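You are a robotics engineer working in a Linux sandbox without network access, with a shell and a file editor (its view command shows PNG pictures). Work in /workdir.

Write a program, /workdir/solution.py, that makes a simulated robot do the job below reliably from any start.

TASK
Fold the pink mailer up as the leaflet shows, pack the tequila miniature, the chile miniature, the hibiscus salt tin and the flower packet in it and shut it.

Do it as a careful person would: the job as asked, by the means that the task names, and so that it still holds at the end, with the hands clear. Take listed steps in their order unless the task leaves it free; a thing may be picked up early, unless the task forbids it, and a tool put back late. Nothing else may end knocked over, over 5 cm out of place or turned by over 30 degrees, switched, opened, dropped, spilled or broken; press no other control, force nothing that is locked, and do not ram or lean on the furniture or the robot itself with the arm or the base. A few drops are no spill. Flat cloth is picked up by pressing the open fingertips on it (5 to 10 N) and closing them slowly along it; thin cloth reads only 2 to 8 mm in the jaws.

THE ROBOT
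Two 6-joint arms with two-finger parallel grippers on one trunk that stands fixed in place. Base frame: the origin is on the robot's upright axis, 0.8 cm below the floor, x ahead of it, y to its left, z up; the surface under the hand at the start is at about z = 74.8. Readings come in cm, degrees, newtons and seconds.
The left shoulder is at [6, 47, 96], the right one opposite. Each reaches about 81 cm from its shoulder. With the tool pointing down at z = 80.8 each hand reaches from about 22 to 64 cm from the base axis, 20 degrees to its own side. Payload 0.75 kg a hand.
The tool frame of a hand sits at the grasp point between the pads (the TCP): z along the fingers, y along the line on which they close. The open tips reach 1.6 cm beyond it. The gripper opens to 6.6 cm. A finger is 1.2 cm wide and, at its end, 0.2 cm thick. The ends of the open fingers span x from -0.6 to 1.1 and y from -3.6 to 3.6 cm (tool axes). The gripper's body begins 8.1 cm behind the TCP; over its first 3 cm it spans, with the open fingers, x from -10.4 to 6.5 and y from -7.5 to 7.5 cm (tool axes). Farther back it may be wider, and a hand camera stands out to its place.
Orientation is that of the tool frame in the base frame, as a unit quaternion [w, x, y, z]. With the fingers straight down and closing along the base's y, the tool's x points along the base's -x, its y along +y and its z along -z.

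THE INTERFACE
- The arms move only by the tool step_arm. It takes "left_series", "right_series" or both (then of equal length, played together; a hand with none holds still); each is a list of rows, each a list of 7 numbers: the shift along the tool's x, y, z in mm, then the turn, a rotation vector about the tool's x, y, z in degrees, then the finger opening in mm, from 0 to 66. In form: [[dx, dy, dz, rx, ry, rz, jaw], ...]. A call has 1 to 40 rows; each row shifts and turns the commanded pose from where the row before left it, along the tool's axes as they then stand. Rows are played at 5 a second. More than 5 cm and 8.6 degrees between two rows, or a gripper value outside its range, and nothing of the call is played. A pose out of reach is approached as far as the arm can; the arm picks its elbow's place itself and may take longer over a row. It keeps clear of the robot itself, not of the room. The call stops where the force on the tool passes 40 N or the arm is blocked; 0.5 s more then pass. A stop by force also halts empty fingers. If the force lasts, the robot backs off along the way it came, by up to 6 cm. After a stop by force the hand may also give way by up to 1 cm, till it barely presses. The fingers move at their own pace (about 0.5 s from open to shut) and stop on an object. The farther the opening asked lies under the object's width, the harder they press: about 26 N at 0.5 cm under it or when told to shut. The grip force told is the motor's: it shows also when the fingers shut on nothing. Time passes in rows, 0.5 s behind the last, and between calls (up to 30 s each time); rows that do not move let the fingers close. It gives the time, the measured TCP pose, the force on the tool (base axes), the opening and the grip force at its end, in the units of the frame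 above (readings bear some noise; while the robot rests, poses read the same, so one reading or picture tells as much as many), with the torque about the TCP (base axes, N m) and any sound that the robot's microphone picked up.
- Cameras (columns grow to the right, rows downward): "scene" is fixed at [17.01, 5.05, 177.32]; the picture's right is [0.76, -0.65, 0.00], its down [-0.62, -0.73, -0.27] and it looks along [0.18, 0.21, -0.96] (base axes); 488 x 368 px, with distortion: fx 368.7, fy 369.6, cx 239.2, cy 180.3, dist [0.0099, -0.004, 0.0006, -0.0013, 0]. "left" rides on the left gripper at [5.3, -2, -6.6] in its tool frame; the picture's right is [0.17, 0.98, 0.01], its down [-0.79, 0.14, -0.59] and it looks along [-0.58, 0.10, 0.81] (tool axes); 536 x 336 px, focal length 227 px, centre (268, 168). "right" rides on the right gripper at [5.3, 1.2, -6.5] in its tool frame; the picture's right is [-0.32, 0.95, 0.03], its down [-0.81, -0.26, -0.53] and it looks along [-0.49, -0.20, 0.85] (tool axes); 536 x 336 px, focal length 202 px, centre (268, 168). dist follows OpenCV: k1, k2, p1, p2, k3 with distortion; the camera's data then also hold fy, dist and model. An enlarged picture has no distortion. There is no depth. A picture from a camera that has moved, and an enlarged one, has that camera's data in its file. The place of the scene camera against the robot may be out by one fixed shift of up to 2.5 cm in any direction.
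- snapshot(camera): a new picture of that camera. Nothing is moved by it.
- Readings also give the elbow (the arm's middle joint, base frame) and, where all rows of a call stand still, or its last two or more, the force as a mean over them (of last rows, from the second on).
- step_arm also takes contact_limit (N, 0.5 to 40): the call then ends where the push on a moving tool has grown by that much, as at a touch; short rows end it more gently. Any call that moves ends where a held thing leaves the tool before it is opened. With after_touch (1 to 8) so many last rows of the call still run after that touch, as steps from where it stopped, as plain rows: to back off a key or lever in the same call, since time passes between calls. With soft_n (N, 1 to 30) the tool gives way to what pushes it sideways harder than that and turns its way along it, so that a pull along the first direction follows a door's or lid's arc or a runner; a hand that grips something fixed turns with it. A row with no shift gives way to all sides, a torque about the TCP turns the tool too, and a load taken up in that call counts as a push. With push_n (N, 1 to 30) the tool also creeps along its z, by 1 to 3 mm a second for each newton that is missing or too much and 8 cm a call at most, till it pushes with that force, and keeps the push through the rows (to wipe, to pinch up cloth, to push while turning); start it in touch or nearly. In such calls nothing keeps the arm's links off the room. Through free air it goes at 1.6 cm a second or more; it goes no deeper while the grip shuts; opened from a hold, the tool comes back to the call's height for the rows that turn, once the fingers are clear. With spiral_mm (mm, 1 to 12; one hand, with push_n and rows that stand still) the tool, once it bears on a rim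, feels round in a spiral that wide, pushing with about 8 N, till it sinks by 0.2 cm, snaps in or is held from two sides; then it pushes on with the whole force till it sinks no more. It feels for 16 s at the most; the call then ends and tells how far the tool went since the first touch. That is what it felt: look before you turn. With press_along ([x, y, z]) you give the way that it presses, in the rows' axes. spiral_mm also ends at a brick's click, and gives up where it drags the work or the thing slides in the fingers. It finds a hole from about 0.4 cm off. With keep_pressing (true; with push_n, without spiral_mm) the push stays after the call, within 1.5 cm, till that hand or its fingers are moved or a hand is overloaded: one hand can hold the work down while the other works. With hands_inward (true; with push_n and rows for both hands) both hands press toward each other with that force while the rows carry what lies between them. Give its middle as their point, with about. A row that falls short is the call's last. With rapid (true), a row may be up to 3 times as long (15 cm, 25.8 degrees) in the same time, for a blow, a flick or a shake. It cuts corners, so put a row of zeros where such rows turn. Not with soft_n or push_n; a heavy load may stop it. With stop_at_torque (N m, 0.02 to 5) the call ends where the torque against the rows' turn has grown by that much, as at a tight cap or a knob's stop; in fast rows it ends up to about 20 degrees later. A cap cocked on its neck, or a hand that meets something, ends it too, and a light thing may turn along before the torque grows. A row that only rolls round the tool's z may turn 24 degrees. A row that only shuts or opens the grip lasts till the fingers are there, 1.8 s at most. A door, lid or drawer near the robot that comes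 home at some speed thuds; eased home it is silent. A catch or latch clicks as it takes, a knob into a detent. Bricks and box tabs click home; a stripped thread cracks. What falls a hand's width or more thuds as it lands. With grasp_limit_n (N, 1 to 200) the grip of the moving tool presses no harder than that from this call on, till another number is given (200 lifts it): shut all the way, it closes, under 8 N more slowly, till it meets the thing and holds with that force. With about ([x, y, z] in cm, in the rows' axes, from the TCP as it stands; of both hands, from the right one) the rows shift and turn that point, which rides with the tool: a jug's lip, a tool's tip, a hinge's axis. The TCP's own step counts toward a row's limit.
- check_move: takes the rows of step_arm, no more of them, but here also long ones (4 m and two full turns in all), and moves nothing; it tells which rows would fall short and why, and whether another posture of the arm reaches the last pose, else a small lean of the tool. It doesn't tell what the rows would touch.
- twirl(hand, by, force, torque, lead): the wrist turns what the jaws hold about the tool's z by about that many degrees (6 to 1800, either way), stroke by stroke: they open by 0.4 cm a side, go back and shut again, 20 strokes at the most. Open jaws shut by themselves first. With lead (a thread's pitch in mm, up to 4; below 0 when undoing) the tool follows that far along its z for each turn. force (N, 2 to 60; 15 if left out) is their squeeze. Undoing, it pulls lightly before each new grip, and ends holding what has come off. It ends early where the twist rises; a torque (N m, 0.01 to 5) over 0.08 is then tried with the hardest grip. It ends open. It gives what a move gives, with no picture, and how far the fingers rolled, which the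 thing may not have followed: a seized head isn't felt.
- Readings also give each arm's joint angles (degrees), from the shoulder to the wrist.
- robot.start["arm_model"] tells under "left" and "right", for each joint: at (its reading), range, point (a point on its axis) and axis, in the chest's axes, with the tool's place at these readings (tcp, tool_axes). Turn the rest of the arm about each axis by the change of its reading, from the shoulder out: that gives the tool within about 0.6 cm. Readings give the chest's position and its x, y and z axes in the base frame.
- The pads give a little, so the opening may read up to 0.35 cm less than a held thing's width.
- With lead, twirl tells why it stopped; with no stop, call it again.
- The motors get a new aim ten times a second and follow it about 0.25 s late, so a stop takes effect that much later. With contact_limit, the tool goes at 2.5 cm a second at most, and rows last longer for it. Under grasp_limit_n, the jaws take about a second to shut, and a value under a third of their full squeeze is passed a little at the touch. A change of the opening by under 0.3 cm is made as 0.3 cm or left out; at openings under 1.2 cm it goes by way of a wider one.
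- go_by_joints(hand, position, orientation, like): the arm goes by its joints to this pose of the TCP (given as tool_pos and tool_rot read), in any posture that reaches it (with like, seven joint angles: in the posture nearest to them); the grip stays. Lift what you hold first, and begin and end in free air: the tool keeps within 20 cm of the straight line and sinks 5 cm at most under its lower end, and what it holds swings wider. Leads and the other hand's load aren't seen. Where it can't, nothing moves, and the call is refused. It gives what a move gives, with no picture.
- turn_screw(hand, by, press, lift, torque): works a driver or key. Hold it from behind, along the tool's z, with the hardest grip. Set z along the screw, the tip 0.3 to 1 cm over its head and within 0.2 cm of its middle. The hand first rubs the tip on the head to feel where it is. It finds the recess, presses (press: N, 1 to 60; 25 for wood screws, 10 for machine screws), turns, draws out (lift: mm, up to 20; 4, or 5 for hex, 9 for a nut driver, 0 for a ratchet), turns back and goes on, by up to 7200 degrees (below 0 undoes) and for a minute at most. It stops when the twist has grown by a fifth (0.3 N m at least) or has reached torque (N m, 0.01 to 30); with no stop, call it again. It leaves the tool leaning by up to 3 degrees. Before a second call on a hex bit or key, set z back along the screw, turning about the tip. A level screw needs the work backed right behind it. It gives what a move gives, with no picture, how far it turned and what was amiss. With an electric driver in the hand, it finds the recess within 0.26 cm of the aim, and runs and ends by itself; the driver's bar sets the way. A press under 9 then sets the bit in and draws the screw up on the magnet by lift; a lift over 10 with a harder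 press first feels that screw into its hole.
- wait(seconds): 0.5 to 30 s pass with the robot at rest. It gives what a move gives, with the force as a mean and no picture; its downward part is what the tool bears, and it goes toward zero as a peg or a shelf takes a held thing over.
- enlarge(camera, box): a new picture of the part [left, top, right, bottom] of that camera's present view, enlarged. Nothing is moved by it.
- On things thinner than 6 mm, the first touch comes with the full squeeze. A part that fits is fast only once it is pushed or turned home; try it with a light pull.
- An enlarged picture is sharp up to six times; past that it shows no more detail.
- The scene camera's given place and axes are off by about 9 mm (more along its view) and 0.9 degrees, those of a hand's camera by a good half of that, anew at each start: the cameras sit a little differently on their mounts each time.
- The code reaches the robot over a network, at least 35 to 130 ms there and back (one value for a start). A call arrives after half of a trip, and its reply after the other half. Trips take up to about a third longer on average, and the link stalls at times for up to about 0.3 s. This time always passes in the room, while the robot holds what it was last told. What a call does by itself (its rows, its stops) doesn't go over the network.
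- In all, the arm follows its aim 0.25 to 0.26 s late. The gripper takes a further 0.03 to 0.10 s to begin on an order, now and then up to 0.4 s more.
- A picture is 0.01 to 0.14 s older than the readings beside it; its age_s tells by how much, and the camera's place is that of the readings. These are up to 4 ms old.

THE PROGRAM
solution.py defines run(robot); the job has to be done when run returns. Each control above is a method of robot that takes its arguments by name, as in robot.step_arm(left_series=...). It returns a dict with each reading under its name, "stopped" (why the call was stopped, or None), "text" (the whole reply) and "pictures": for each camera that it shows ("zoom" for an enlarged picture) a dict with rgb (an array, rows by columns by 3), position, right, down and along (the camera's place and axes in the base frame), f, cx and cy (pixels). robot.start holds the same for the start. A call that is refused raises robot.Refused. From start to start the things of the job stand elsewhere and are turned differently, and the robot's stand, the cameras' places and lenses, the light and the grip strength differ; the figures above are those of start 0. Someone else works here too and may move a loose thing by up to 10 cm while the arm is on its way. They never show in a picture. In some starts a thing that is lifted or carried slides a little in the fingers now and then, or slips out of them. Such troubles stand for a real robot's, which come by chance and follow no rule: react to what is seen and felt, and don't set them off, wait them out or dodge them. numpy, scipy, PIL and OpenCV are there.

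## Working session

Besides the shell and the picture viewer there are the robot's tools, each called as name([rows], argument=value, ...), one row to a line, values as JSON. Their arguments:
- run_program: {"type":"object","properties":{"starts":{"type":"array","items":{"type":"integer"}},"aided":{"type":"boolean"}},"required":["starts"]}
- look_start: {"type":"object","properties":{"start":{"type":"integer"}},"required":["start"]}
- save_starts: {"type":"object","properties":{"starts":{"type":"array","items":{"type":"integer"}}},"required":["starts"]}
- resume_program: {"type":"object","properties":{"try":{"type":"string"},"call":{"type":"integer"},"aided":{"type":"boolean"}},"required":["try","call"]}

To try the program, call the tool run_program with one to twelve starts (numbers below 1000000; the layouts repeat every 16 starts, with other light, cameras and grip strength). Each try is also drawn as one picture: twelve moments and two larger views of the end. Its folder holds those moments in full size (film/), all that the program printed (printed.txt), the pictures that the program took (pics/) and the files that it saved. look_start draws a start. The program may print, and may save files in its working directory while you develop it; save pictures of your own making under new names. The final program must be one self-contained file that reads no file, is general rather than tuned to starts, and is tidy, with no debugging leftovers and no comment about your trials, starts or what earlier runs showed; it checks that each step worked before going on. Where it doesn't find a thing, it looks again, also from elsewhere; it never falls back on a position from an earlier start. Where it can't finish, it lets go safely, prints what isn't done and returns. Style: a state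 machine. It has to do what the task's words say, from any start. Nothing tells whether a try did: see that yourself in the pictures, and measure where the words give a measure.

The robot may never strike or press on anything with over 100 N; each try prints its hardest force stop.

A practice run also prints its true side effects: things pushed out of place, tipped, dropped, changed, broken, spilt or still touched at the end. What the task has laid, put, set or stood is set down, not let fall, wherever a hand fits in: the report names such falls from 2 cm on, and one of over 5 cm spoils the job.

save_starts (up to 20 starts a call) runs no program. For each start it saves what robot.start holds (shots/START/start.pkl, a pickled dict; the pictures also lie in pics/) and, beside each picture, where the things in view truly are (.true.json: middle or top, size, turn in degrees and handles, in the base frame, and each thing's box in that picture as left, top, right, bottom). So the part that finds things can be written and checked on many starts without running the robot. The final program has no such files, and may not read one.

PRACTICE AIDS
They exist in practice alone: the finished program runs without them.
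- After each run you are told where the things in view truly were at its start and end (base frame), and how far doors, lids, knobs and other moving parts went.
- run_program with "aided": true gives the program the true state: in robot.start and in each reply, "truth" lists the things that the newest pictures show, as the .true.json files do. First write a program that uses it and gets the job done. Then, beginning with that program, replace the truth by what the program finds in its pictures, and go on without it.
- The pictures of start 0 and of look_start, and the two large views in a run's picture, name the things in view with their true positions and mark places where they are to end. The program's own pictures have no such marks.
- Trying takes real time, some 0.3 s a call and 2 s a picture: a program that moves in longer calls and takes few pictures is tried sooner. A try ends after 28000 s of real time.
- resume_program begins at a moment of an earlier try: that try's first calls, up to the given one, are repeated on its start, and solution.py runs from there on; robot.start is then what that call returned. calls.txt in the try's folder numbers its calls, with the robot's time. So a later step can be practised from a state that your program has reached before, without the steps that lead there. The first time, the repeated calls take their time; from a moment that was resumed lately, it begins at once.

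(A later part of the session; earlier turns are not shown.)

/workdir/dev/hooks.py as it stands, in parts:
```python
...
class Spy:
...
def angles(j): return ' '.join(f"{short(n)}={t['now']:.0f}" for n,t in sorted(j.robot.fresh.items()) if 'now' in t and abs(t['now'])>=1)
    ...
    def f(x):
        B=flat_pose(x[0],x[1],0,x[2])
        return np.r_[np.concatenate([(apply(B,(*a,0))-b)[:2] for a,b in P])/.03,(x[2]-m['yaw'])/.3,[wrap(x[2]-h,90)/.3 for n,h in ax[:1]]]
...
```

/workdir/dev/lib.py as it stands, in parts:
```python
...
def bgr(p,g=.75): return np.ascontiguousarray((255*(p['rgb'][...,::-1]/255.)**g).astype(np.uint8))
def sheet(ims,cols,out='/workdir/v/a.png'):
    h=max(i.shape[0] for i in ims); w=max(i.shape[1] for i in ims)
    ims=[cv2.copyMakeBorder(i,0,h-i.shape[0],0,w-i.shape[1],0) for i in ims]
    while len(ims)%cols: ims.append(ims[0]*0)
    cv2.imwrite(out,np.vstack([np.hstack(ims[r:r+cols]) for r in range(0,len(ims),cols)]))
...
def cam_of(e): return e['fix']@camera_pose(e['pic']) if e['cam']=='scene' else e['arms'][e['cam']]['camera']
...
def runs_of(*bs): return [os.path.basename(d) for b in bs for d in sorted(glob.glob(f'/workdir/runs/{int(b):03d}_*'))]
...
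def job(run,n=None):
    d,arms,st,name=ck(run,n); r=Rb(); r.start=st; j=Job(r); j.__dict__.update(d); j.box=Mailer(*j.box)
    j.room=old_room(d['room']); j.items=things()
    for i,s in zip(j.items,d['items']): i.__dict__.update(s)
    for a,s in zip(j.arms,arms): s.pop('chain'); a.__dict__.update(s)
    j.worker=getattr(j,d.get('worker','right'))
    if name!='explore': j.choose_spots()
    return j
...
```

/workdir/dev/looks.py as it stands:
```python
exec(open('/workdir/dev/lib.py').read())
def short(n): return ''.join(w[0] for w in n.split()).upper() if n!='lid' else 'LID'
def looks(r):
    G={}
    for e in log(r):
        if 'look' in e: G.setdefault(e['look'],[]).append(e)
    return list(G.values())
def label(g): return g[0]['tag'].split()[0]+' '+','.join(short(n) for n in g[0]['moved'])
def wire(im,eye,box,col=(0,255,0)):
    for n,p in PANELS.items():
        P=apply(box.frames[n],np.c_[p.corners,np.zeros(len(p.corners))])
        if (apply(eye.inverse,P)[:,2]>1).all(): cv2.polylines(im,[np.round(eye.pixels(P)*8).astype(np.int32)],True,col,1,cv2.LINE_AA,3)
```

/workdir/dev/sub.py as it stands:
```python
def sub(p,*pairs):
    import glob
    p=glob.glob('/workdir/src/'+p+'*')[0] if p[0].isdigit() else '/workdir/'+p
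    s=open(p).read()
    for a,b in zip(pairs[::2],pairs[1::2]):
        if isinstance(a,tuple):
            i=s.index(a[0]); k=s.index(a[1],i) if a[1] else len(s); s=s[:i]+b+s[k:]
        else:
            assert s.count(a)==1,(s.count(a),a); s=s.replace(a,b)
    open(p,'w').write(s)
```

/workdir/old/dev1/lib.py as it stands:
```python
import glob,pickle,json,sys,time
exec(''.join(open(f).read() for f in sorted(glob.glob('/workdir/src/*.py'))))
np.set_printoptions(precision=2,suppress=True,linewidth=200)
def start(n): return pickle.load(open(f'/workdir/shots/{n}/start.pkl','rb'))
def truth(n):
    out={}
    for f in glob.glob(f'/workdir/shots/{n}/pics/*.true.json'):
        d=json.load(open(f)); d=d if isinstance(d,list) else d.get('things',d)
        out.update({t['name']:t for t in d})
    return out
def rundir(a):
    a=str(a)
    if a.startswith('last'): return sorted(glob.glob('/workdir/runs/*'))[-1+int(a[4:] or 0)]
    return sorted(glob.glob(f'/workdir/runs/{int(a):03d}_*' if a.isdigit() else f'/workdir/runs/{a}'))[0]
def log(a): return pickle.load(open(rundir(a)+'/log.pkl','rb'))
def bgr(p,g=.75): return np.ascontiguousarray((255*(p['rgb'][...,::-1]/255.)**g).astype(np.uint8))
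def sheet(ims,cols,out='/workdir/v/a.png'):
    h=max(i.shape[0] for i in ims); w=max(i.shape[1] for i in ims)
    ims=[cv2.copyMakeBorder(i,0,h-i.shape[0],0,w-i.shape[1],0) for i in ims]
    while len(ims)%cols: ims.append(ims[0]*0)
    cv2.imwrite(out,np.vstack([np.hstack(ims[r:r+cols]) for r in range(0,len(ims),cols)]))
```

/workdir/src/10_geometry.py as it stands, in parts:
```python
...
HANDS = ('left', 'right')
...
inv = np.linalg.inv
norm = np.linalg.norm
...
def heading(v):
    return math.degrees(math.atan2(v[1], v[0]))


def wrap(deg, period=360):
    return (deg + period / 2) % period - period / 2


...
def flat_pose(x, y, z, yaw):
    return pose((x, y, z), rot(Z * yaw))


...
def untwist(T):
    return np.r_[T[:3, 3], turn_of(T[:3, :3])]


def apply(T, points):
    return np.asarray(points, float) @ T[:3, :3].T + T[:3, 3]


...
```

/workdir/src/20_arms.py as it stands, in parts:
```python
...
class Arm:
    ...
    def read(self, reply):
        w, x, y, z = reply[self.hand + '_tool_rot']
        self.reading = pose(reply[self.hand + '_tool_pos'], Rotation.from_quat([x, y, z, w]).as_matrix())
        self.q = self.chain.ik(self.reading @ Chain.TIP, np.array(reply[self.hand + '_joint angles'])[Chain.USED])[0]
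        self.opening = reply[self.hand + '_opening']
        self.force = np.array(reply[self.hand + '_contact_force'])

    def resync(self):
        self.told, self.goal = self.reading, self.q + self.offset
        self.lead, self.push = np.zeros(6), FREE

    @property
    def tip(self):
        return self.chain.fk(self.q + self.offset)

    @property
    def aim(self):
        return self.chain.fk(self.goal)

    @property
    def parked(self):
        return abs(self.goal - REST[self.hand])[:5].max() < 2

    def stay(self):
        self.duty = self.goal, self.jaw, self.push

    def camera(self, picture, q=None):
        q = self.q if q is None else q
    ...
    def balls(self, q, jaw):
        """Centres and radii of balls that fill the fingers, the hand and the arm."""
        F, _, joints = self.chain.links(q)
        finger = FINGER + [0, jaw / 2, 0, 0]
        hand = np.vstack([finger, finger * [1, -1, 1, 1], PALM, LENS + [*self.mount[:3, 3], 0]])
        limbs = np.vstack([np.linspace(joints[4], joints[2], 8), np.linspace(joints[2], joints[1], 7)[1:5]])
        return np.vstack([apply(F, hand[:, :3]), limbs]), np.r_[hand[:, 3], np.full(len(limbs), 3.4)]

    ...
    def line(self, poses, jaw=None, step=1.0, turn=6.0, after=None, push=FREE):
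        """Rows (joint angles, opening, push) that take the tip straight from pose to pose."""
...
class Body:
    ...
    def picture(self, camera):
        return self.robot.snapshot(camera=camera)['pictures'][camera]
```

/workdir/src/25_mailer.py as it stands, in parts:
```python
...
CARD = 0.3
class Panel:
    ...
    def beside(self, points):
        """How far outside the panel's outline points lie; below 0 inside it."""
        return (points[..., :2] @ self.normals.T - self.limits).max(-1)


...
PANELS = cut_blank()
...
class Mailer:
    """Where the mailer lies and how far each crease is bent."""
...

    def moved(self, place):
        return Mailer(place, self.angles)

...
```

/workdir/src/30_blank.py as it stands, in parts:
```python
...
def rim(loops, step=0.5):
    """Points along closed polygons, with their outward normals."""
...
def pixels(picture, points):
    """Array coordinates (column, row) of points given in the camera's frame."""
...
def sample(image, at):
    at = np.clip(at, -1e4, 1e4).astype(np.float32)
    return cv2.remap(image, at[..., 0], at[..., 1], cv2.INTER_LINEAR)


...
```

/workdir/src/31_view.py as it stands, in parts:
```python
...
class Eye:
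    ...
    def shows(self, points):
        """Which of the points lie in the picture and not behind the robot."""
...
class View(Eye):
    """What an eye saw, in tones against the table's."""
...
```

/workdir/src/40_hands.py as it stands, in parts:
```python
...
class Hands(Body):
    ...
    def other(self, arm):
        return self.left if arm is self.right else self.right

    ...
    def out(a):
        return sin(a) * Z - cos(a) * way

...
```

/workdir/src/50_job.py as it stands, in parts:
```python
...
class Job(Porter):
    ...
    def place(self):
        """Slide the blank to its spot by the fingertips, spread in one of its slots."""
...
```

View /workdir/v/b.png

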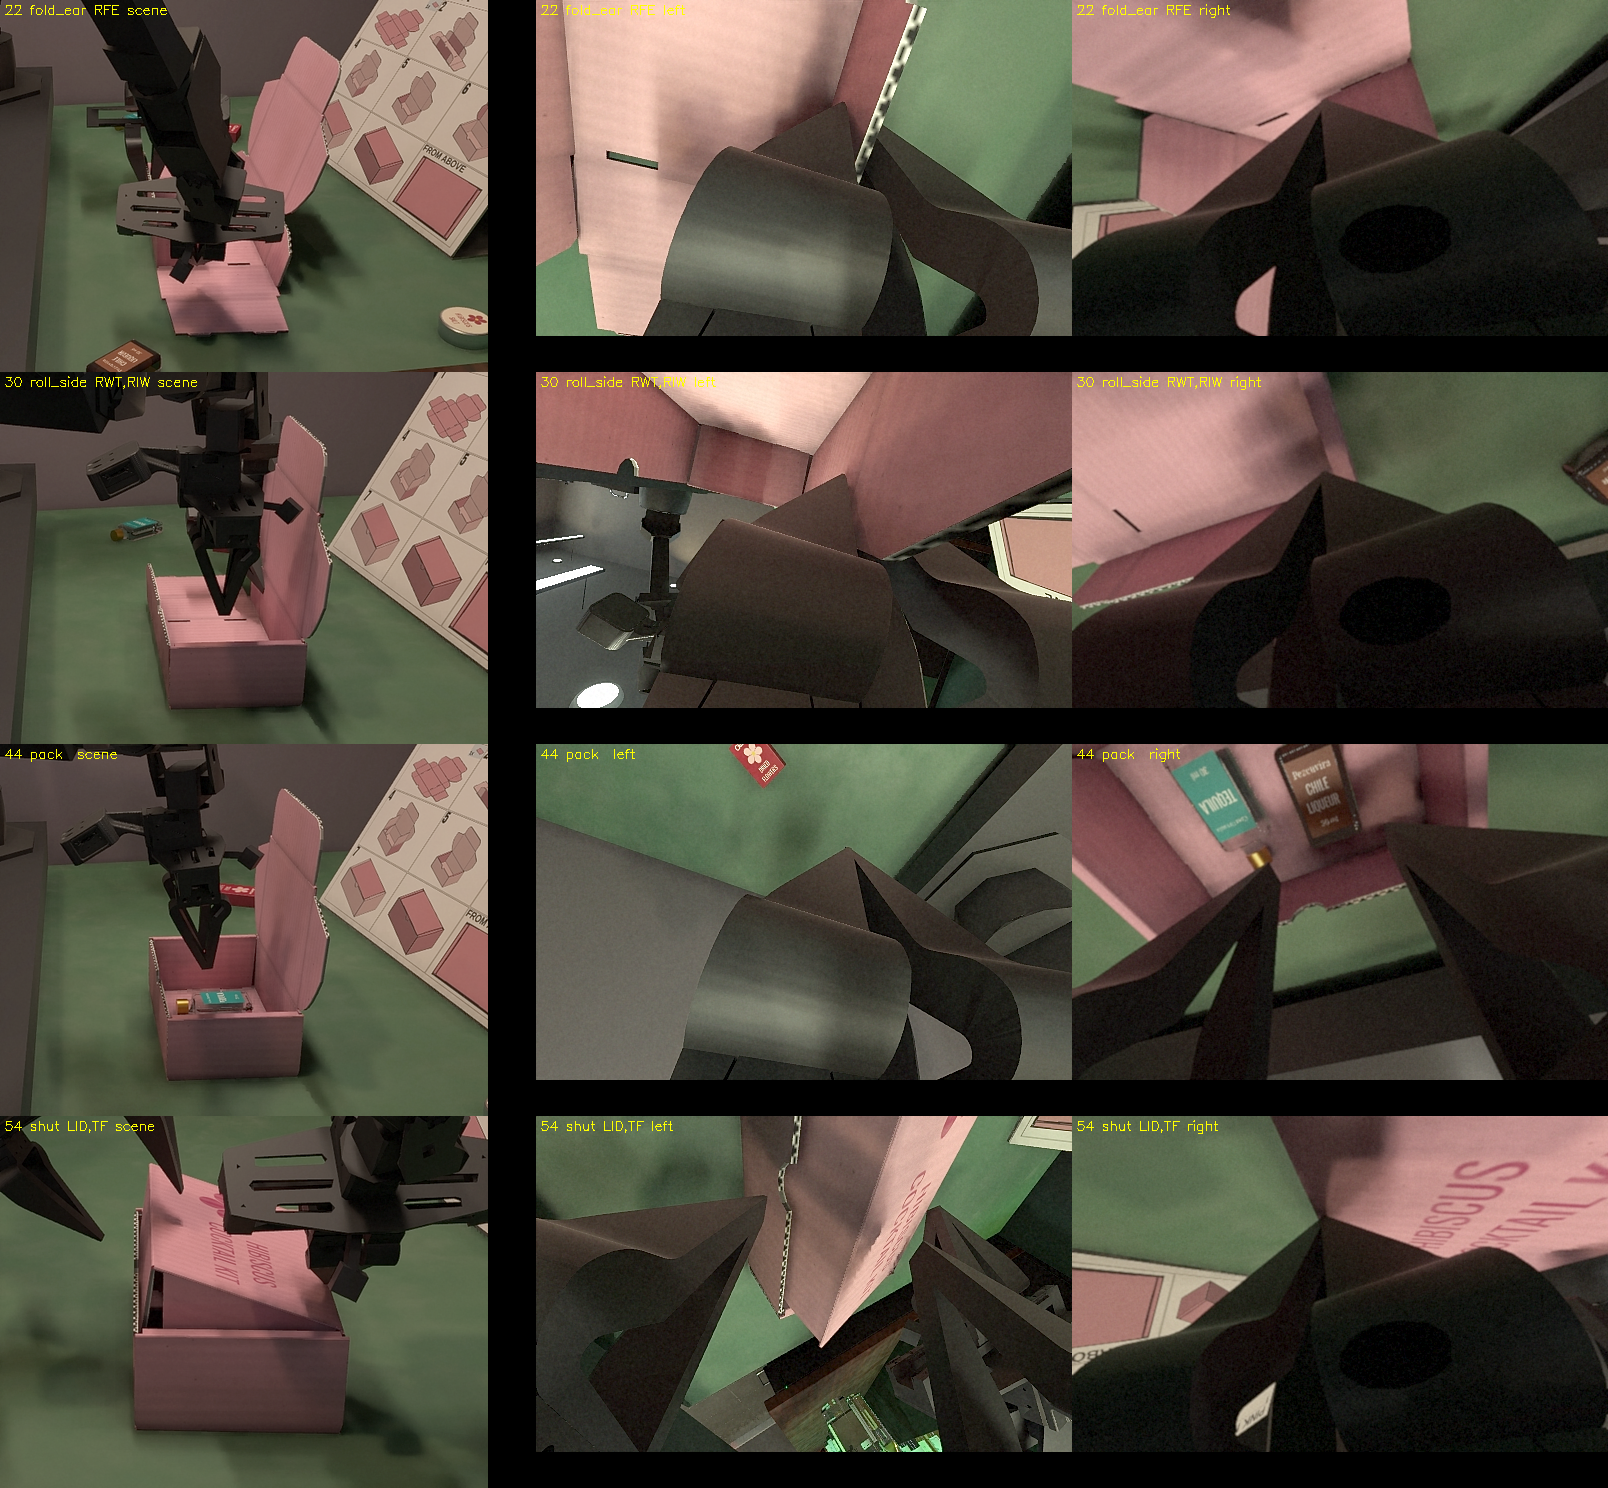

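View /workdir/v/a.png

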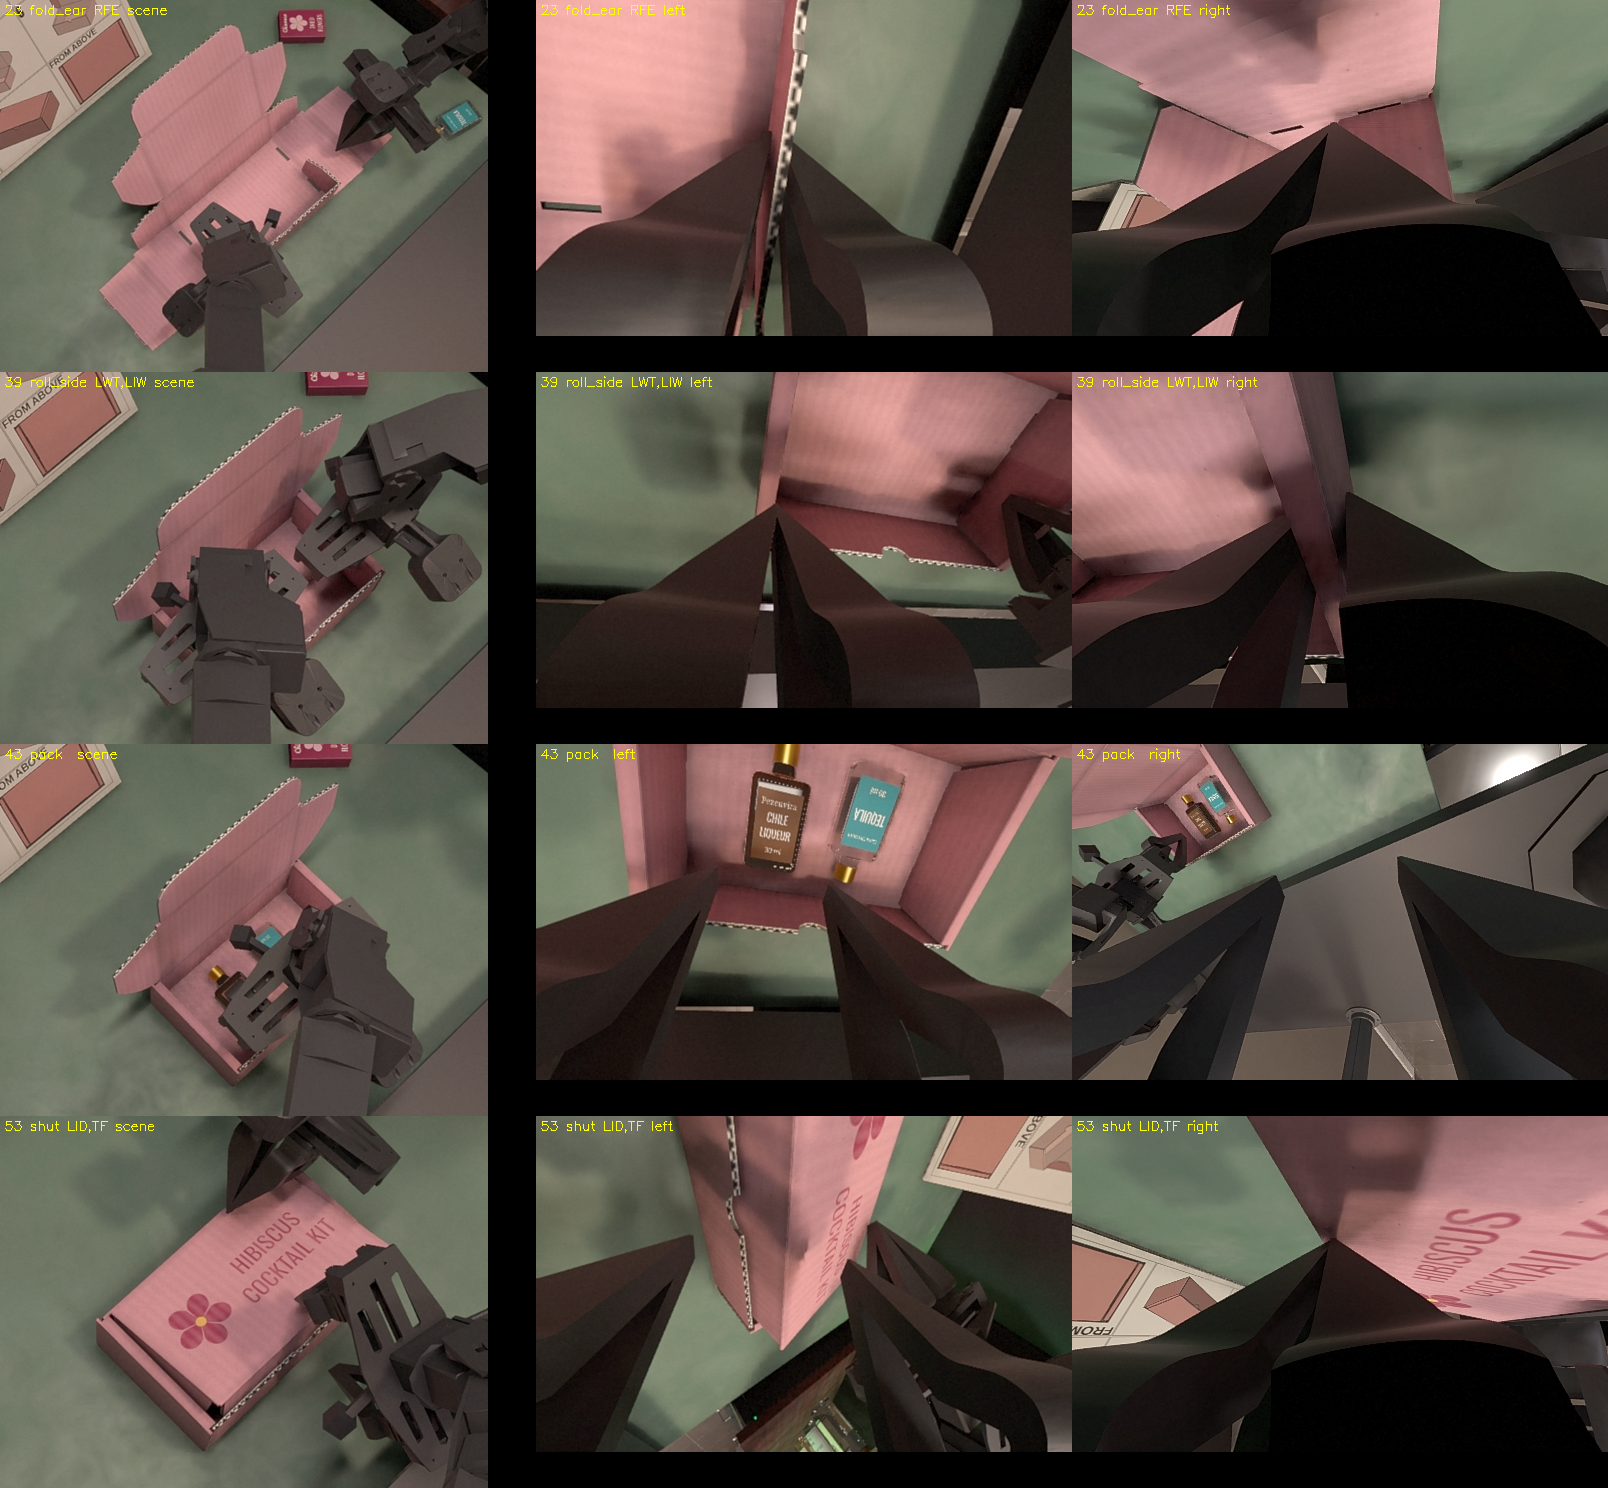

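```bash
cd /workdir && cat > dev/t16.py <<'EOF'
exec(open('/workdir/dev/looks.py').read())
import collections
S=collections.OrderedDict(); R=runs_of(75)+['074_start16','074_start21','074_start8','072_start7','071_start14']
for r in R:
    j=job(r); out=[]
    for g in looks(r):
        e=g[0]; d=untwist(inv(e['box'][0])@e['true'][0])
        S.setdefault(label(g),[]).append([norm(d[:2]),abs(d[5])]+[e['true'][1][n]-e['box'][1][n] for n in PANELS])
        B=[a.balls(e['arms'][a.hand]['q'],e['arms'][a.hand]['opening']) for a in j.arms]
        out.append(dict(label=label(g),n=e['tag'].split('#')[1],prior=e['box'],true=e['true'],moved=e['moved'],slack=e['slack'],known=e['known'],opening=[e['arms'][h]['opening'] for h in HANDS],
            views=[(x['pic'],cam_of(x),np.vstack([b[0] for b in B]),np.concatenate([b[1] for b in B]),j.tone[x['cam']]) for x in g]))
    pickle.dump(out,open(f'/workdir/v/looks_{r}.pkl','wb'))
for k,v in S.items():
    v=np.array(v); print(k,len(v),v[:,:2].max(0).round(1),' '.join(f'{short(n)}{a.min():+.0f}..{a.max():+.0f}' for n,a in zip(PANELS,v[:,2:].T) if abs(a).max()>2.5))
EOF
python3 dev/t16.py; grep -h "clicks" runs/07[1-5]*/out.txt | sort | uniq -c
```

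```text
explore  14 [0. 0.] 
place  30 [2.2 2.3] 
haul  88 [1.3 1.8] BW-6..+1
lift_lid  17 [0.4 0.2] 
raise_edge LID 31 [1.9 3.4] LID-7..+2
front_wall  18 [0.4 0.2] 
raise_edge FW 30 [0.7 1.3] FW-20..+6
front_wall FW 27 [1.  1.2] FW-9..+2 LFE-7..+0 RFE-7..+0
back_wall  14 [0.  0.1] LFE-6..-1 RFE-6..-1
back_wall BW,LID 27 [0.4 1. ] BW-6..+3 LID-4..+2 TF-3..+1 LFE-7..-0 LBE-5..+0 RFE-7..-0 RBE-8..+0
back_wall FW 13 [1.7 0.9] FW-6..-2 LFE+9..+15 LBE-8..+0 RFE+9..+15 RBE-5..+0
turn  42 [0.3 0.7] 
front_ear FW 27 [0.3 0.8] FW-5..-0
fold_ear RFE 14 [0.2 1. ] RFE+2..+12
steady BW 13 [1. 2.] LID-3..+1 LLW-3..+1
fold_ear RBE 14 [0.3 1. ] RBE-7..+10
raise_edge RWT,RIW 13 [0.6 1.5] RWT-2..+7 RIW-9..+6
raise_side ROW,RWT,RIW 13 [0.4 0.7] ROW-5..+3 RWT-8..+13 RIW-16..+4
raise_side ROW,RWT,RIW,RFE,RBE 14 [0.2 0.2] RFE+0..+3 RWT-15..+18 RIW-18..+11
roll_side RWT,RIW,FW,BW 14 [0.7 1.3] LLW-3..-0 RFE-4..-1
roll_side RWT,RIW 13 [0.2 0.2] RWT-2..+8 RIW-7..+2
steady  13 [0.2 0.4] 
fold_ear LFE 14 [0.6 0.7] LFE-2..+14
fold_ear LBE 14 [0.1 0.4] LBE-6..+3
raise_edge LWT,LIW 15 [0.6 1. ] LWT-9..+8 LIW-7..+11
raise_side LOW,LWT,LIW 13 [0.8 0.7] LOW-1..+3 LWT-16..+10 LIW-15..+12
raise_side LOW,LWT,LIW,LFE,LBE 14 [0.1 0.6] LWT-13..+15 LIW-15..+16
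roll_side LWT,LIW,FW,BW 14 [0.5 0.5] 
roll_side LWT,LIW 13 [0.  0.2] LWT-2..+7 LIW-6..+2
shift_box  14 [0.2 0.7] 
pack  75 [0.1 0.2] 
wings  15 [0.2 1.4] 
wings LID,LLW,RLW 15 [0.4 1.3] 
tuck  17 [0.1 0.4] LLW-3..+0
tuck LID 15 [0.3 0.5] LID-4..-2 TF+3..+5
hold_hinge  13 [0.1 0.3] 
tuck LID,TF 15 [0.4 6.8] LID-6..+3
shut LID,TF 15 [0.2 0.8] LID-7..-0 TF-0..+3
shut LID 15 [0.1 0.3] 
recover  38 [0.6 1.5] FW-2..+58
back_wall BW,LID,FW 1 [1.5 0.5] FW+3..+3 LID-16..-16 TF-3..-3 LFE+4..+4 RFE+4..+4
back_ear FW 1 [0. 0.] 
back_ear BW 1 [0.4 0.4] 
raise_edge RWT 1 [0.4 0.7] RWT-15..-15 RIW+10..+10
raise_side ROW 1 [0.3 0.4] ROW-8..-8 RWT+15..+15 RIW+15..+15
roll_side  2 [0. 0.] RWT+0..+4 RIW-4..+0
change_hands  1 [0.1 0.1] 
raise_edge LWT 1 [0.3 0.6] LWT-10..-10 LIW+4..+4
raise_side LOW 1 [0.6 0.3] LOW-11..-11 LWT+19..+19 LIW+11..+11
     31   clicks 2
```

```bash
cd /workdir && cat > src/36_track.py <<'EOF'


# ---------------------------------------------------------------- following the mailer through its folds

NAMES = list(PANELS)
PARENTS = np.array([NAMES.index(panel.parent or 'floor') for panel in PANELS.values()])
CARRIED_BY = np.linalg.matrix_power(np.eye(len(NAMES)) + np.eye(len(NAMES))[PARENTS], 3) > 0


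def panel_borders():
    """Points on the cut edges and creases of the flat blank: place, outward normal, panel, and whether it is a crease."""
    borders = []
    for i, panel in enumerate(PANELS.values()):
        for point, normal in zip(*rim([panel.corners], 0.6)):
            crease = i > 0 and abs((point - panel.pivot) @ panel.way) < 0.01
            if crease or min(other.beside(point + 0.05 * normal) for other in PANELS.values() if other is not panel) > 0:
                borders.append((point - CARD / 2 * Z, normal, i, crease))
    return [np.array(column) for column in zip(*borders)]


BORDER, BORDER_NORMALS, BORDER_PANELS, CREASED = panel_borders()


def first_hits(box, origin, points):
    """The panel that each ray through a point meets first, or -1, and how far beyond the point that is."""
    start, local = box.local(origin[None]), box.local(points)
    level = np.where(start[..., 2] > 0, 0, -CARD)
    reach = (level - start[..., 2]) / (local[..., 2] - start[..., 2] + 1e-9)
    hits = start + (local - start) * reach[..., None]
    reach[(reach < 0) | (np.array([panel.beside(p) for panel, p in zip(PANELS.values(), hits)]) > 0)] = np.inf
    return np.where(np.isinf(reach.min(0)), -1, reach.argmin(0)), (reach.min(0) - 1) * norm(points - origin, axis=1)


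def visible_edges(view, box):
    """The border points that the view should show, their panels, the way across each in the picture, and what changes there.

    That is 0 where the pink ends, and 1 or -1 where it gets darker or lighter."""
    frames = np.array(list(box.frames.values()))
    upper = np.sign(box.local(view.origin[None])[:, 0, 2] + CARD / 2)
    facing = frames[:, :3, 2] * upper[:, None]
    own, parent, F = BORDER_PANELS, PARENTS[BORDER_PANELS], frames[BORDER_PANELS]
    points, outward = (np.einsum('nij,nj->ni', F[:, :3, :3], v) for v in (BORDER, BORDER_NORMALS))
    rays = points + F[:, :3, 3] - view.origin
    pixel = norm(rays, axis=1)[:, None] / view.picture['f']
    across = np.cross(np.cross(F[:, :3, 2], outward), rays)
    across *= (np.sign((across * outward).sum(1)) / norm(across, axis=1))[:, None]
    mitre = (facing[own] + facing[parent]) / np.maximum(1 + (facing[own] * facing[parent]).sum(1), 0.5)[:, None]
    skin = np.where(CREASED[:, None], np.where((upper[own] == upper[parent])[:, None], mitre, across), facing[own])
    points = view.origin + rays + CARD / 2 * skin
    before, ahead = first_hits(box, view.origin, points - 2 * pixel * across)
    behind, beyond = first_hits(box, view.origin, points + 2 * pixel * across)
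    cut = ~CREASED & (-CARD * (facing[own] * across).sum(1) > 1.5 * pixel[:, 0])
    ends = (behind < 0) | (cut & (beyond > 0.2))
    shading = np.where(ends, 0, np.round(np.clip(facing[own, 2], 0, 1) - np.clip(facing[behind, 2], 0, 1)))
    kept = (before == own) & (beyond > -0.6) & (ends | (shading != 0)) & view.shows(points)
    return points[kept], own[kept], across[kept], shading[kept]


def edge_slopes(view, box, points, panels, across):
    """Where edge points show, their normals there, and how far they move along these with the mailer's pose, its folds and the view's errors."""
    at = view.pixels(points)
    lens = np.stack([view.pixels(points + 0.01 * axis) - at for axis in (X, Y, Z)], 2) / 0.01
    along = np.einsum('nij,nj->ni', lens, np.cross(across, points - view.origin))
    normal = along[:, ::-1] * [1, -1] / norm(along, axis=1)[:, None]
    slope = np.einsum('ni,nij->nj', normal, lens)
    sign = np.sign((slope * across).sum(1))[:, None]

    def turning(axis, pivot):
        return np.radians(np.cross(axis, points - pivot) * slope).sum(1)

    middle = box.place[:3, 3]
    folds = [turning(box.frames[name][:3, :3] @ panel.axis, apply(box.frames[name], panel.pivot)) for name, panel in PANELS.items()]
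    centre = view.origin if norm(view.origin - middle) < 60 else middle
    return at, sign * normal, sign * np.c_[slope[:, :2], turning(Z, middle), (np.transpose(folds) * CARRIED_BY[panels])[:, 1:]], \
        sign * np.c_[slope, np.transpose([turning(axis, centre) for axis in (X, Y, Z)])]


def edge_offsets(view, at, normal, shading, spread):
    """How far along their normals the edges are seen from where they are expected, and how sure that is."""
    ticks = np.arange(-15, 16) * np.maximum(spread / 4, 0.5)[:, None]
    probes = at[:, None] + ticks[..., None] * normal[:, None]
    rgb, tone = sample(view.image, probes), sample(view.tones, probes)
    pink = np.clip((tone[..., 1] - 0.33) / 0.12, 0, 1) * np.clip((tone[..., 0] + PDARK) / 0.15, 0, 1)
    red = rgb[..., 0] - rgb[..., 1]
    inner, outer = pink[:, :-7], pink[:, 7:]
    ending = -np.diff(red)[:, 3:-3] / (abs(red[:, :-7] - red[:, 7:]) + 10) * inner * (1 - np.minimum(outer, pink[:, 5:-2]))
    dimming = -np.diff(tone[..., 0])[:, 3:-3] * shading[:, None] * SHADE * inner * outer * (spread < SHADE_MAX)[:, None]
    ticks = (ticks[:, 3:-4] + ticks[:, 4:-3]) / 2
    inside = ((probes[:, 7:] > 1) & (probes[:, 7:] < view.size - 2)).all(-1)
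    mass = np.maximum(np.where(shading[:, None] == 0, ending, dimming) - 0.02, 0) * inside * np.exp(-0.5 * (ticks / spread[:, None]) ** 2)
    total = mass.sum(1) + 1e-9
    return (mass * ticks).sum(1) / total, total ** 2 / (total ** 2 + FLOOR ** 2)


def fit_mailer(views, guess, expected, leeway):
    """The mailer that best explains the edges in the views, sought from guess; expected and leeway are its likely state and how sure that is."""
    spread = np.r_[leeway, np.tile(VIEW_ERROR, len(views))]
    state, errors = guess.state, np.zeros((len(views), 6))
    doubt = np.diag(spread ** 2)
    for _ in range(ROUNDS):
        box = guess.posed(state)
        information, pull = np.diag(spread ** -2.0), np.r_[expected - state, -errors.ravel()] / spread ** 2
        for i, view in enumerate(views):
            points, panels, across, shading = visible_edges(view, box)
            if len(points):
                at, normal, by_state, by_error = edge_slopes(view, box, points, panels, across)
                J = np.c_[by_state, np.kron(np.eye(len(views))[i], by_error)]
                noise = np.hypot(1, NOISE * norm(by_error[:, :3], axis=1))
                unsure = np.sqrt(((J @ doubt) * J).sum(1) + noise ** 2)
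                miss, trust = edge_offsets(view, at + normal * (by_error @ errors[i])[:, None], normal, shading, WIDE * unsure)
                weight = trust / (POINT * noise ** 2 + COARSE * unsure ** 2)
                information += J.T * weight @ J
                pull += J.T @ (weight * miss)
                if DEBUG is not None: DEBUG[i] = at + normal * (by_error @ errors[i])[:, None], normal, miss, trust, shading
        step = np.linalg.solve(information, pull)
        state, errors = state + step[:len(state)], errors + step[len(state):].reshape(-1, 6)
        doubt = KEEP * doubt + (1 - KEEP) * inv(information)
    return guess.posed(state), np.sqrt(np.diag(inv(information)))[:len(state)]


PDARK=.5; SHADE=6; SHADE_MAX=8; FLOOR=.25; VIEW_ERROR=(.1,.1,.1,.3,.3,.3); ROUNDS=9; NOISE=.05; WIDE=1.5; POINT=2; COARSE=1; KEEP=.35; DEBUG=None
EOF
python3 - <<'EOF'
exec(open('dev/sub.py').read())
sub('25','''    def moved(self, place):''','''    @property
    def state(self):
        """x, y, turn and the angle of each crease."""
        return np.r_[self.place[:2, 3], heading(self.place[:3, 0]), list(self.angles.values())[1:]]

    def posed(self, state):
        return Mailer(flat_pose(*state[:2], self.place[2, 3], state[2]), dict(zip(PANELS, (0, *state[3:]))))

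    def moved(self, place):''')
EOF
cat > dev/trk.py <<'EOF'
exec(open('/workdir/dev/looks.py').read())
RUNS=runs_of(75)+['074_start16','074_start21','074_start8','072_start7']
def data(r): return pickle.load(open(f'/workdir/v/looks_{r}.pkl','rb'))
def views_of(d): return [View(*v) for v in d['views']]
def solve(d,V=None):
    prior=Mailer(*d['prior']); s=d['slack']
    lee=np.r_[.5*s**.5,.5*s**.5,1.5*s**.5,[10 if n in d['moved'] else 2.5 for n in NAMES[1:]]]
    return fit_mailer(V or views_of(d),prior,prior.state,lee)
def err(d,box):
    T=Mailer(*d['true']); e=box.state-T.state; e[:2]=T.place[:2,:2].T@e[:2]; e[2]=wrap(e[2]); return e
def fmt(e,t=2.5,sd=None): return f'{e[0]:+.2f} {e[1]:+.2f} {e[2]:+.1f} '+' '.join(f'{short(n)}{a:+.0f}'+(f'({sd[i+3]:.0f})' if sd is not None else '') for i,(n,a) in enumerate(zip(NAMES[1:],e[3:])) if abs(a)>t)
def show(d,V,box,tag=''):
    ims=[]
    for i,v in enumerate(V):
        im=bgr(v.picture); H,W=im.shape[:2]
        u=np.stack(np.meshgrid(np.arange(0,W,6),np.arange(0,H,6)),-1).reshape(-1,2); p=v.picture; dd=norm(v.origin-box.place[:3,3])
        P=apply(inv(v.inverse),np.c_[(u-[p['cx'],p['cy']])/p['f'],np.ones(len(u))]*dd); s=v.shows(P); im[u[~s,1],u[~s,0]]=(255,128,0)
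        if i in DEBUG:
            for a,n,m,t,sh in zip(*DEBUG[i]):
                c=(0,0,255) if t<.4 else (0,255,255) if sh else (255,255,0)
                cv2.line(im,tuple(np.round(a*8).astype(int)),tuple(np.round((a+n*m*(t>.4))*8).astype(int)),c,2,cv2.LINE_8,3)
        cv2.putText(im,tag*(i==0),(4,14),0,.45,(0,255,255),1); ims.append(im)
    return ims
EOF
cat > dev/t17.py <<'EOF'
# t17.py [NAME=value…] [runs=a,b] [only=regex] : statistics by kind of look
exec(open('/workdir/dev/trk.py').read())
import collections,multiprocessing as mp
cv2.setNumThreads(0); runs=None; only='.'; worst=0
for a in sys.argv[1:]: exec(a)
def one(r):
    out=[]
    for i,d in enumerate(data(r)):
        if re.search(only,d['label']): box,sd=solve(d); out.append((d['label'],r,i,err(d,box),sd))
    return out
t=time.time(); R=[r for r in RUNS if runs is None or int(r.split('start')[1]) in runs]
A=sum(mp.Pool(2).map(one,R),[]); pickle.dump(A,open('/workdir/v/stats.pkl','wb')); S=collections.OrderedDict()
for a in A: S.setdefault(a[0],[]).append(a[3])
if not worst:
  for k,v in S.items():
    v=np.array(v); print(k[:24],len(v),'%.2f %.2f %.1f'%tuple(abs(v[:,:3]).max(0)),' '.join(f'{short(n)}{a.min():+.0f}..{a.max():+.0f}' for n,a in zip(NAMES[1:],v[:,3:].T) if abs(a).max()>3.5))
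else:
  for a in sorted(A,key=lambda a:-max(norm(a[3][:2])/.2,abs(a[3][2])/1,abs(a[3][3:]).max()/12))[:worst]: print(a[1],a[2],a[0],fmt(a[3],3.5,a[4]))
E=np.array([a[3] for a in A]); print(len(A),'pos',np.percentile(norm(E[:,:2],axis=1),[50,90,99,100]).round(3),'yaw',np.percentile(abs(E[:,2]),[50,90,99,100]),'ang',np.percentile(abs(E[:,3:]).max(1),[50,90,99,100]).round(1),'%.0fs'%(time.time()-t))
EOF
export OMP_NUM_THREADS=1 OPENBLAS_NUM_THREADS=1; python3 dev/t17.py "runs=[4,11,13,10]"
```

```text
explore  4 0.16 0.05 0.2 
place  7 0.07 0.22 0.2 
haul  24 0.31 0.12 0.3 FW-2..+4
lift_lid  6 0.15 0.29 0.2 
raise_edge LID 16 0.10 0.18 0.3 
front_wall  5 0.08 0.14 0.2 
raise_edge FW 9 0.14 0.14 0.2 
front_wall FW 8 0.14 0.32 0.2 LFE-1..+4 LWT-4..+1 LIW-4..+0
back_wall  4 0.19 0.09 0.2 LFE+1..+4
back_wall BW,LID 8 0.18 0.23 0.4 BW-1..+8 LID-3..+17 RBE-0..+6
back_wall FW 4 0.07 0.06 0.3 FW-0..+11 LFE-14..-3 LBE+1..+5 RFE-7..-1
turn  12 0.19 0.21 0.4 
front_ear FW 8 0.19 0.12 0.2 FW-1..+14
fold_ear RFE 4 0.12 0.05 0.2 
steady BW 4 0.07 0.16 0.4 
fold_ear RBE 4 0.12 0.09 0.3 
raise_edge RWT,RIW 4 0.11 0.15 0.1 RWT-6..-3 RIW+4..+9
raise_side ROW,RWT,RIW 4 0.25 0.11 0.3 RWT-13..-4 RIW+4..+13
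raise_side ROW,RWT,RIW,R 4 0.06 0.09 0.3 RWT-18..-14 RIW+13..+19
roll_side RWT,RIW,FW,BW 4 0.06 0.11 0.1 RWT-5..-0
roll_side RWT,RIW 4 0.07 0.12 0.2 RWT-8..-3 RIW+0..+7
steady  4 0.03 0.11 0.6 
fold_ear LFE 4 0.07 0.09 0.5 LFE-1..+4
fold_ear LBE 4 0.07 0.12 0.5 LBE-7..+0
raise_edge LWT,LIW 4 0.12 0.09 0.2 LWT-8..+8 LIW-6..+10
raise_side LOW,LWT,LIW 4 0.09 0.13 0.2 LFE+0..+4 LWT-10..+7 LIW-11..+11
raise_side LOW,LWT,LIW,L 4 0.03 0.08 0.2 LFE-4..+0 LWT-15..+8 LIW-9..+17
roll_side LWT,LIW,FW,BW 4 0.06 0.10 0.1 FW-0..+29 LWT-6..+0
roll_side LWT,LIW 4 0.07 0.08 0.2 LWT-5..-2 LIW+1..+7
shift_box  4 0.12 0.10 0.2 
pack  20 0.15 0.13 0.4 
wings  4 0.08 0.07 0.2 
wings LID,LLW,RLW 4 0.13 0.06 0.2 LLW-8..+2 RLW-9..+5
tuck  4 0.12 0.07 0.4 RLW-4..+0
tuck LID 4 0.21 0.12 0.4 LOW-0..+8
hold_hinge  4 0.18 0.11 0.6 LOW-0..+8
tuck LID,TF 4 0.30 0.04 0.2 
shut LID,TF 4 0.11 0.07 0.3 
shut LID 4 0.10 0.07 0.3 LID+1..+6
recover  10 0.45 0.20 0.6 FW-59..+1
245 pos [0.08 0.16 0.31 0.49] yaw [0.11 0.27 0.54 0.59] ang [ 1.6  8.2 18.1 58.9] 15s
```

```bash
cd /workdir && cat > dev/t18.py <<'EOF'
# t18.py start:index … : picture of the fit
exec(open('/workdir/dev/trk.py').read())
ims=[]
for a in sys.argv[1:]:
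    if '=' in a: exec(a); continue
    s,i=a.split(':'); r=[r for r in RUNS if r.endswith('start'+s) or r==s][0]; d=data(r)[int(i)]; DEBUG={}; V=views_of(d); box,sd=solve(d,V)
    print(a,d['label'],fmt(err(d,box),2.5,sd)); ims+=show(d,V,box,a)
sheet(ims,3)
EOF
cat > dev/t19.py <<'EOF'
# t19.py SHORTNAME n : worst looks for one angle in the last statistics
exec(open('/workdir/dev/trk.py').read())
A=pickle.load(open('/workdir/v/stats.pkl','rb'))
for nm in sys.argv[2:]:
    k=[3+i for i,n in enumerate(NAMES[1:]) if short(n) in nm.split('+')]; f=(lambda e:abs(e[k].sum())) if k else (lambda e:norm(e[:2])) if nm=='pos' else (lambda e:abs(e[2]))
    for a in sorted(A,key=lambda a:-f(a[3]))[:int(sys.argv[1])]: print(nm,f"{a[1][9:] if a[1][:3]=='075' else a[1]}:{a[2]}",a[0],fmt(a[3],3.5,a[4]))
EOF
export OMP_NUM_THREADS=1 OPENBLAS_NUM_THREADS=1; python3 dev/t17.py worst=1 | tail -1; python3 dev/t19.py 7 FW LID pos; python3 dev/t19.py 3 yaw LLW RLW TF RFE LFE RBE LBE ROW LOW
```

```text
840 pos [0.09 0.17 0.27 0.49] yaw [0.12 0.32 0.58 0.78] ang [ 1.6  7.9 17.1 58.9] 53s
FW 13:31 recover  -0.45 -0.20 -0.6 FW-59(2)
FW 4:37 roll_side LWT,LIW,FW,BW -0.00 +0.10 +0.1 FW+29(2) LWT-6(8)
FW 15:40 roll_side LWT,LIW,FW,BW +0.05 +0.13 +0.2 FW+20(1)
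FW 9:30 front_ear FW -0.05 +0.04 -0.2 FW+17(1)
FW 15:17 back_wall FW +0.03 -0.04 -0.3 FW+16(2) LFE-5(1) LBE+4(1) RFE-7(1)
FW 15:23 front_ear FW +0.07 +0.04 +0.2 FW+16(1)
FW 074_start16:32 front_ear FW +0.09 -0.05 +0.4 FW+15(1)
LID 11:15 back_wall BW,LID +0.02 -0.13 -0.4 BW+8(3) LID+17(4)
LID 12:61 shut LID,TF -0.05 +0.06 -0.3 LID+15(1) ROW+10(1)
LID 13:77 shut LID -0.10 +0.02 +0.3 LID+6(3)
LID 072_start7:13 back_wall BW,LID,FW -0.06 -0.18 +0.1 LID+6(4) LFE-4(2)
LID 074_start21:47 wings LID,LLW,RLW +0.03 +0.03 +0.3 LID+5(5) LLW-7(4) RLW-7(9)
LID 4:14 back_wall BW,LID +0.10 -0.06 +0.1 
LID 9:24 back_wall FW -0.01 -0.04 -0.0 LFE-4(1)
pos 074_start8:7 place  -0.40 -0.29 -0.8 LOW-4(2)
pos 13:31 recover  -0.45 -0.20 -0.6 FW-59(2)
pos 4:11 front_wall FW +0.03 -0.32 -0.2 LFE+4(2) LWT-4(2) LIW-4(2)
pos 4:19 haul  +0.31 +0.10 -0.1 
pos 074_start8:20 front_wall FW +0.02 -0.31 +0.3 LWT-4(2) LIW-4(2)
pos 4:53 tuck LID,TF -0.30 +0.04 +0.0 
pos 074_start8:12 place  -0.18 -0.23 -0.4 LOW-4(2)
yaw 074_start8:7 place  -0.40 -0.29 -0.8 LOW-4(2)
yaw 074_start21:33 fold_ear LBE +0.07 +0.08 +0.8 
yaw 074_start16:61 hold_hinge  +0.15 +0.01 +0.7 
LLW 072_start7:45 wings LID,LLW,RLW -0.14 -0.01 -0.3 LLW-16(3)
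LLW 074_start16:58 wings LID,LLW,RLW +0.05 +0.04 +0.0 LLW-14(1) RLW-10(4)
LLW 9:56 wings LID,LLW,RLW -0.06 +0.10 -0.2 LLW-13(1)
RLW 15:50 wings LID,LLW,RLW +0.17 +0.12 -0.3 LLW-11(2) RLW-13(1)
RLW 18:50 wings LID,LLW,RLW +0.16 -0.04 +0.2 LLW+4(5) RLW-11(1)
RLW 16:50 wings LID,LLW,RLW +0.06 +0.09 +0.1 LLW-10(2) RLW-10(2)
TF 074_start21:49 tuck LID +0.01 +0.13 +0.2 TF-4(2)
TF 074_start8:69 shut LID,TF +0.13 +0.04 +0.0 TF-4(4)
TF 12:58 tuck LID +0.01 +0.13 +0.2 TF-4(1) ROW+10(1)
RFE 12:24 back_wall FW -0.01 -0.11 -0.2 FW+13(3) LFE-11(2) RFE-11(2)
RFE 18:18 back_wall FW +0.05 -0.05 -0.2 FW+14(2) LFE-13(2) LBE+4(1) RFE-8(2)
RFE 15:17 back_wall FW +0.03 -0.04 -0.3 FW+16(2) LFE-5(1) LBE+4(1) RFE-7(1)
LFE 13:39 back_wall FW -0.07 +0.04 +0.2 FW+9(4) LFE-14(2) LBE+5(2) RFE-6(1)
LFE 18:18 back_wall FW +0.05 -0.05 -0.2 FW+14(2) LFE-13(2) LBE+4(1) RFE-8(2)
LFE 4:15 back_wall FW +0.03 -0.05 +0.1 FW+11(3) LFE-13(2) RFE-7(1)
RBE 074_start8:23 back_wall BW,LID -0.03 +0.13 -0.6 LFE+4(2) RFE+4(2) RBE+8(2)
RBE 072_start7:23 fold_ear RBE -0.04 -0.01 -0.2 RBE-7(2)
RBE 13:38 back_wall BW,LID -0.11 +0.08 -0.4 RBE+6(2)
LBE 074_start8:24 back_wall FW -0.06 -0.07 +0.2 FW+11(3) LFE-12(2) LBE+7(2) RFE-6(2)
LBE 4:33 fold_ear LBE -0.04 +0.12 -0.0 LBE-7(4)
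LBE 072_start7:31 fold_ear LBE -0.09 -0.03 +0.3 LFE+4(2) LBE-6(5)
ROW 12:62 shut LID +0.08 +0.02 -0.2 ROW+10(1)
ROW 12:61 shut LID,TF -0.05 +0.06 -0.3 LID+15(1) ROW+10(1)
ROW 072_start7:25 raise_side ROW -0.05 -0.01 -0.1 ROW+10(1) RWT-12(2) RIW-12(2)
LOW 072_start7:33 raise_side LOW -0.14 +0.04 +0.1 LFE+4(2) LOW+8(1) LWT-19(2) LIW-11(2)
LOW 10:52 hold_hinge  -0.01 +0.10 -0.1 LOW+8(1)
LOW 10:51 tuck LID -0.03 +0.12 +0.3 LOW+8(1)
```

```bash
cd /workdir && python3 dev/t18.py 4:37 9:30 12:61 074_start8:7
```

```text
4:37 roll_side LWT,LIW,FW,BW -0.00 +0.10 +0.1 FW+29(2) LWT-6(8)
9:30 front_ear FW -0.05 +0.04 -0.2 FW+17(1) LFE-3(2)
12:61 shut LID,TF -0.05 +0.06 -0.3 LID+15(1) ROW+10(1)
074_start8:7 place  -0.40 -0.29 -0.8 LOW-4(2)
```

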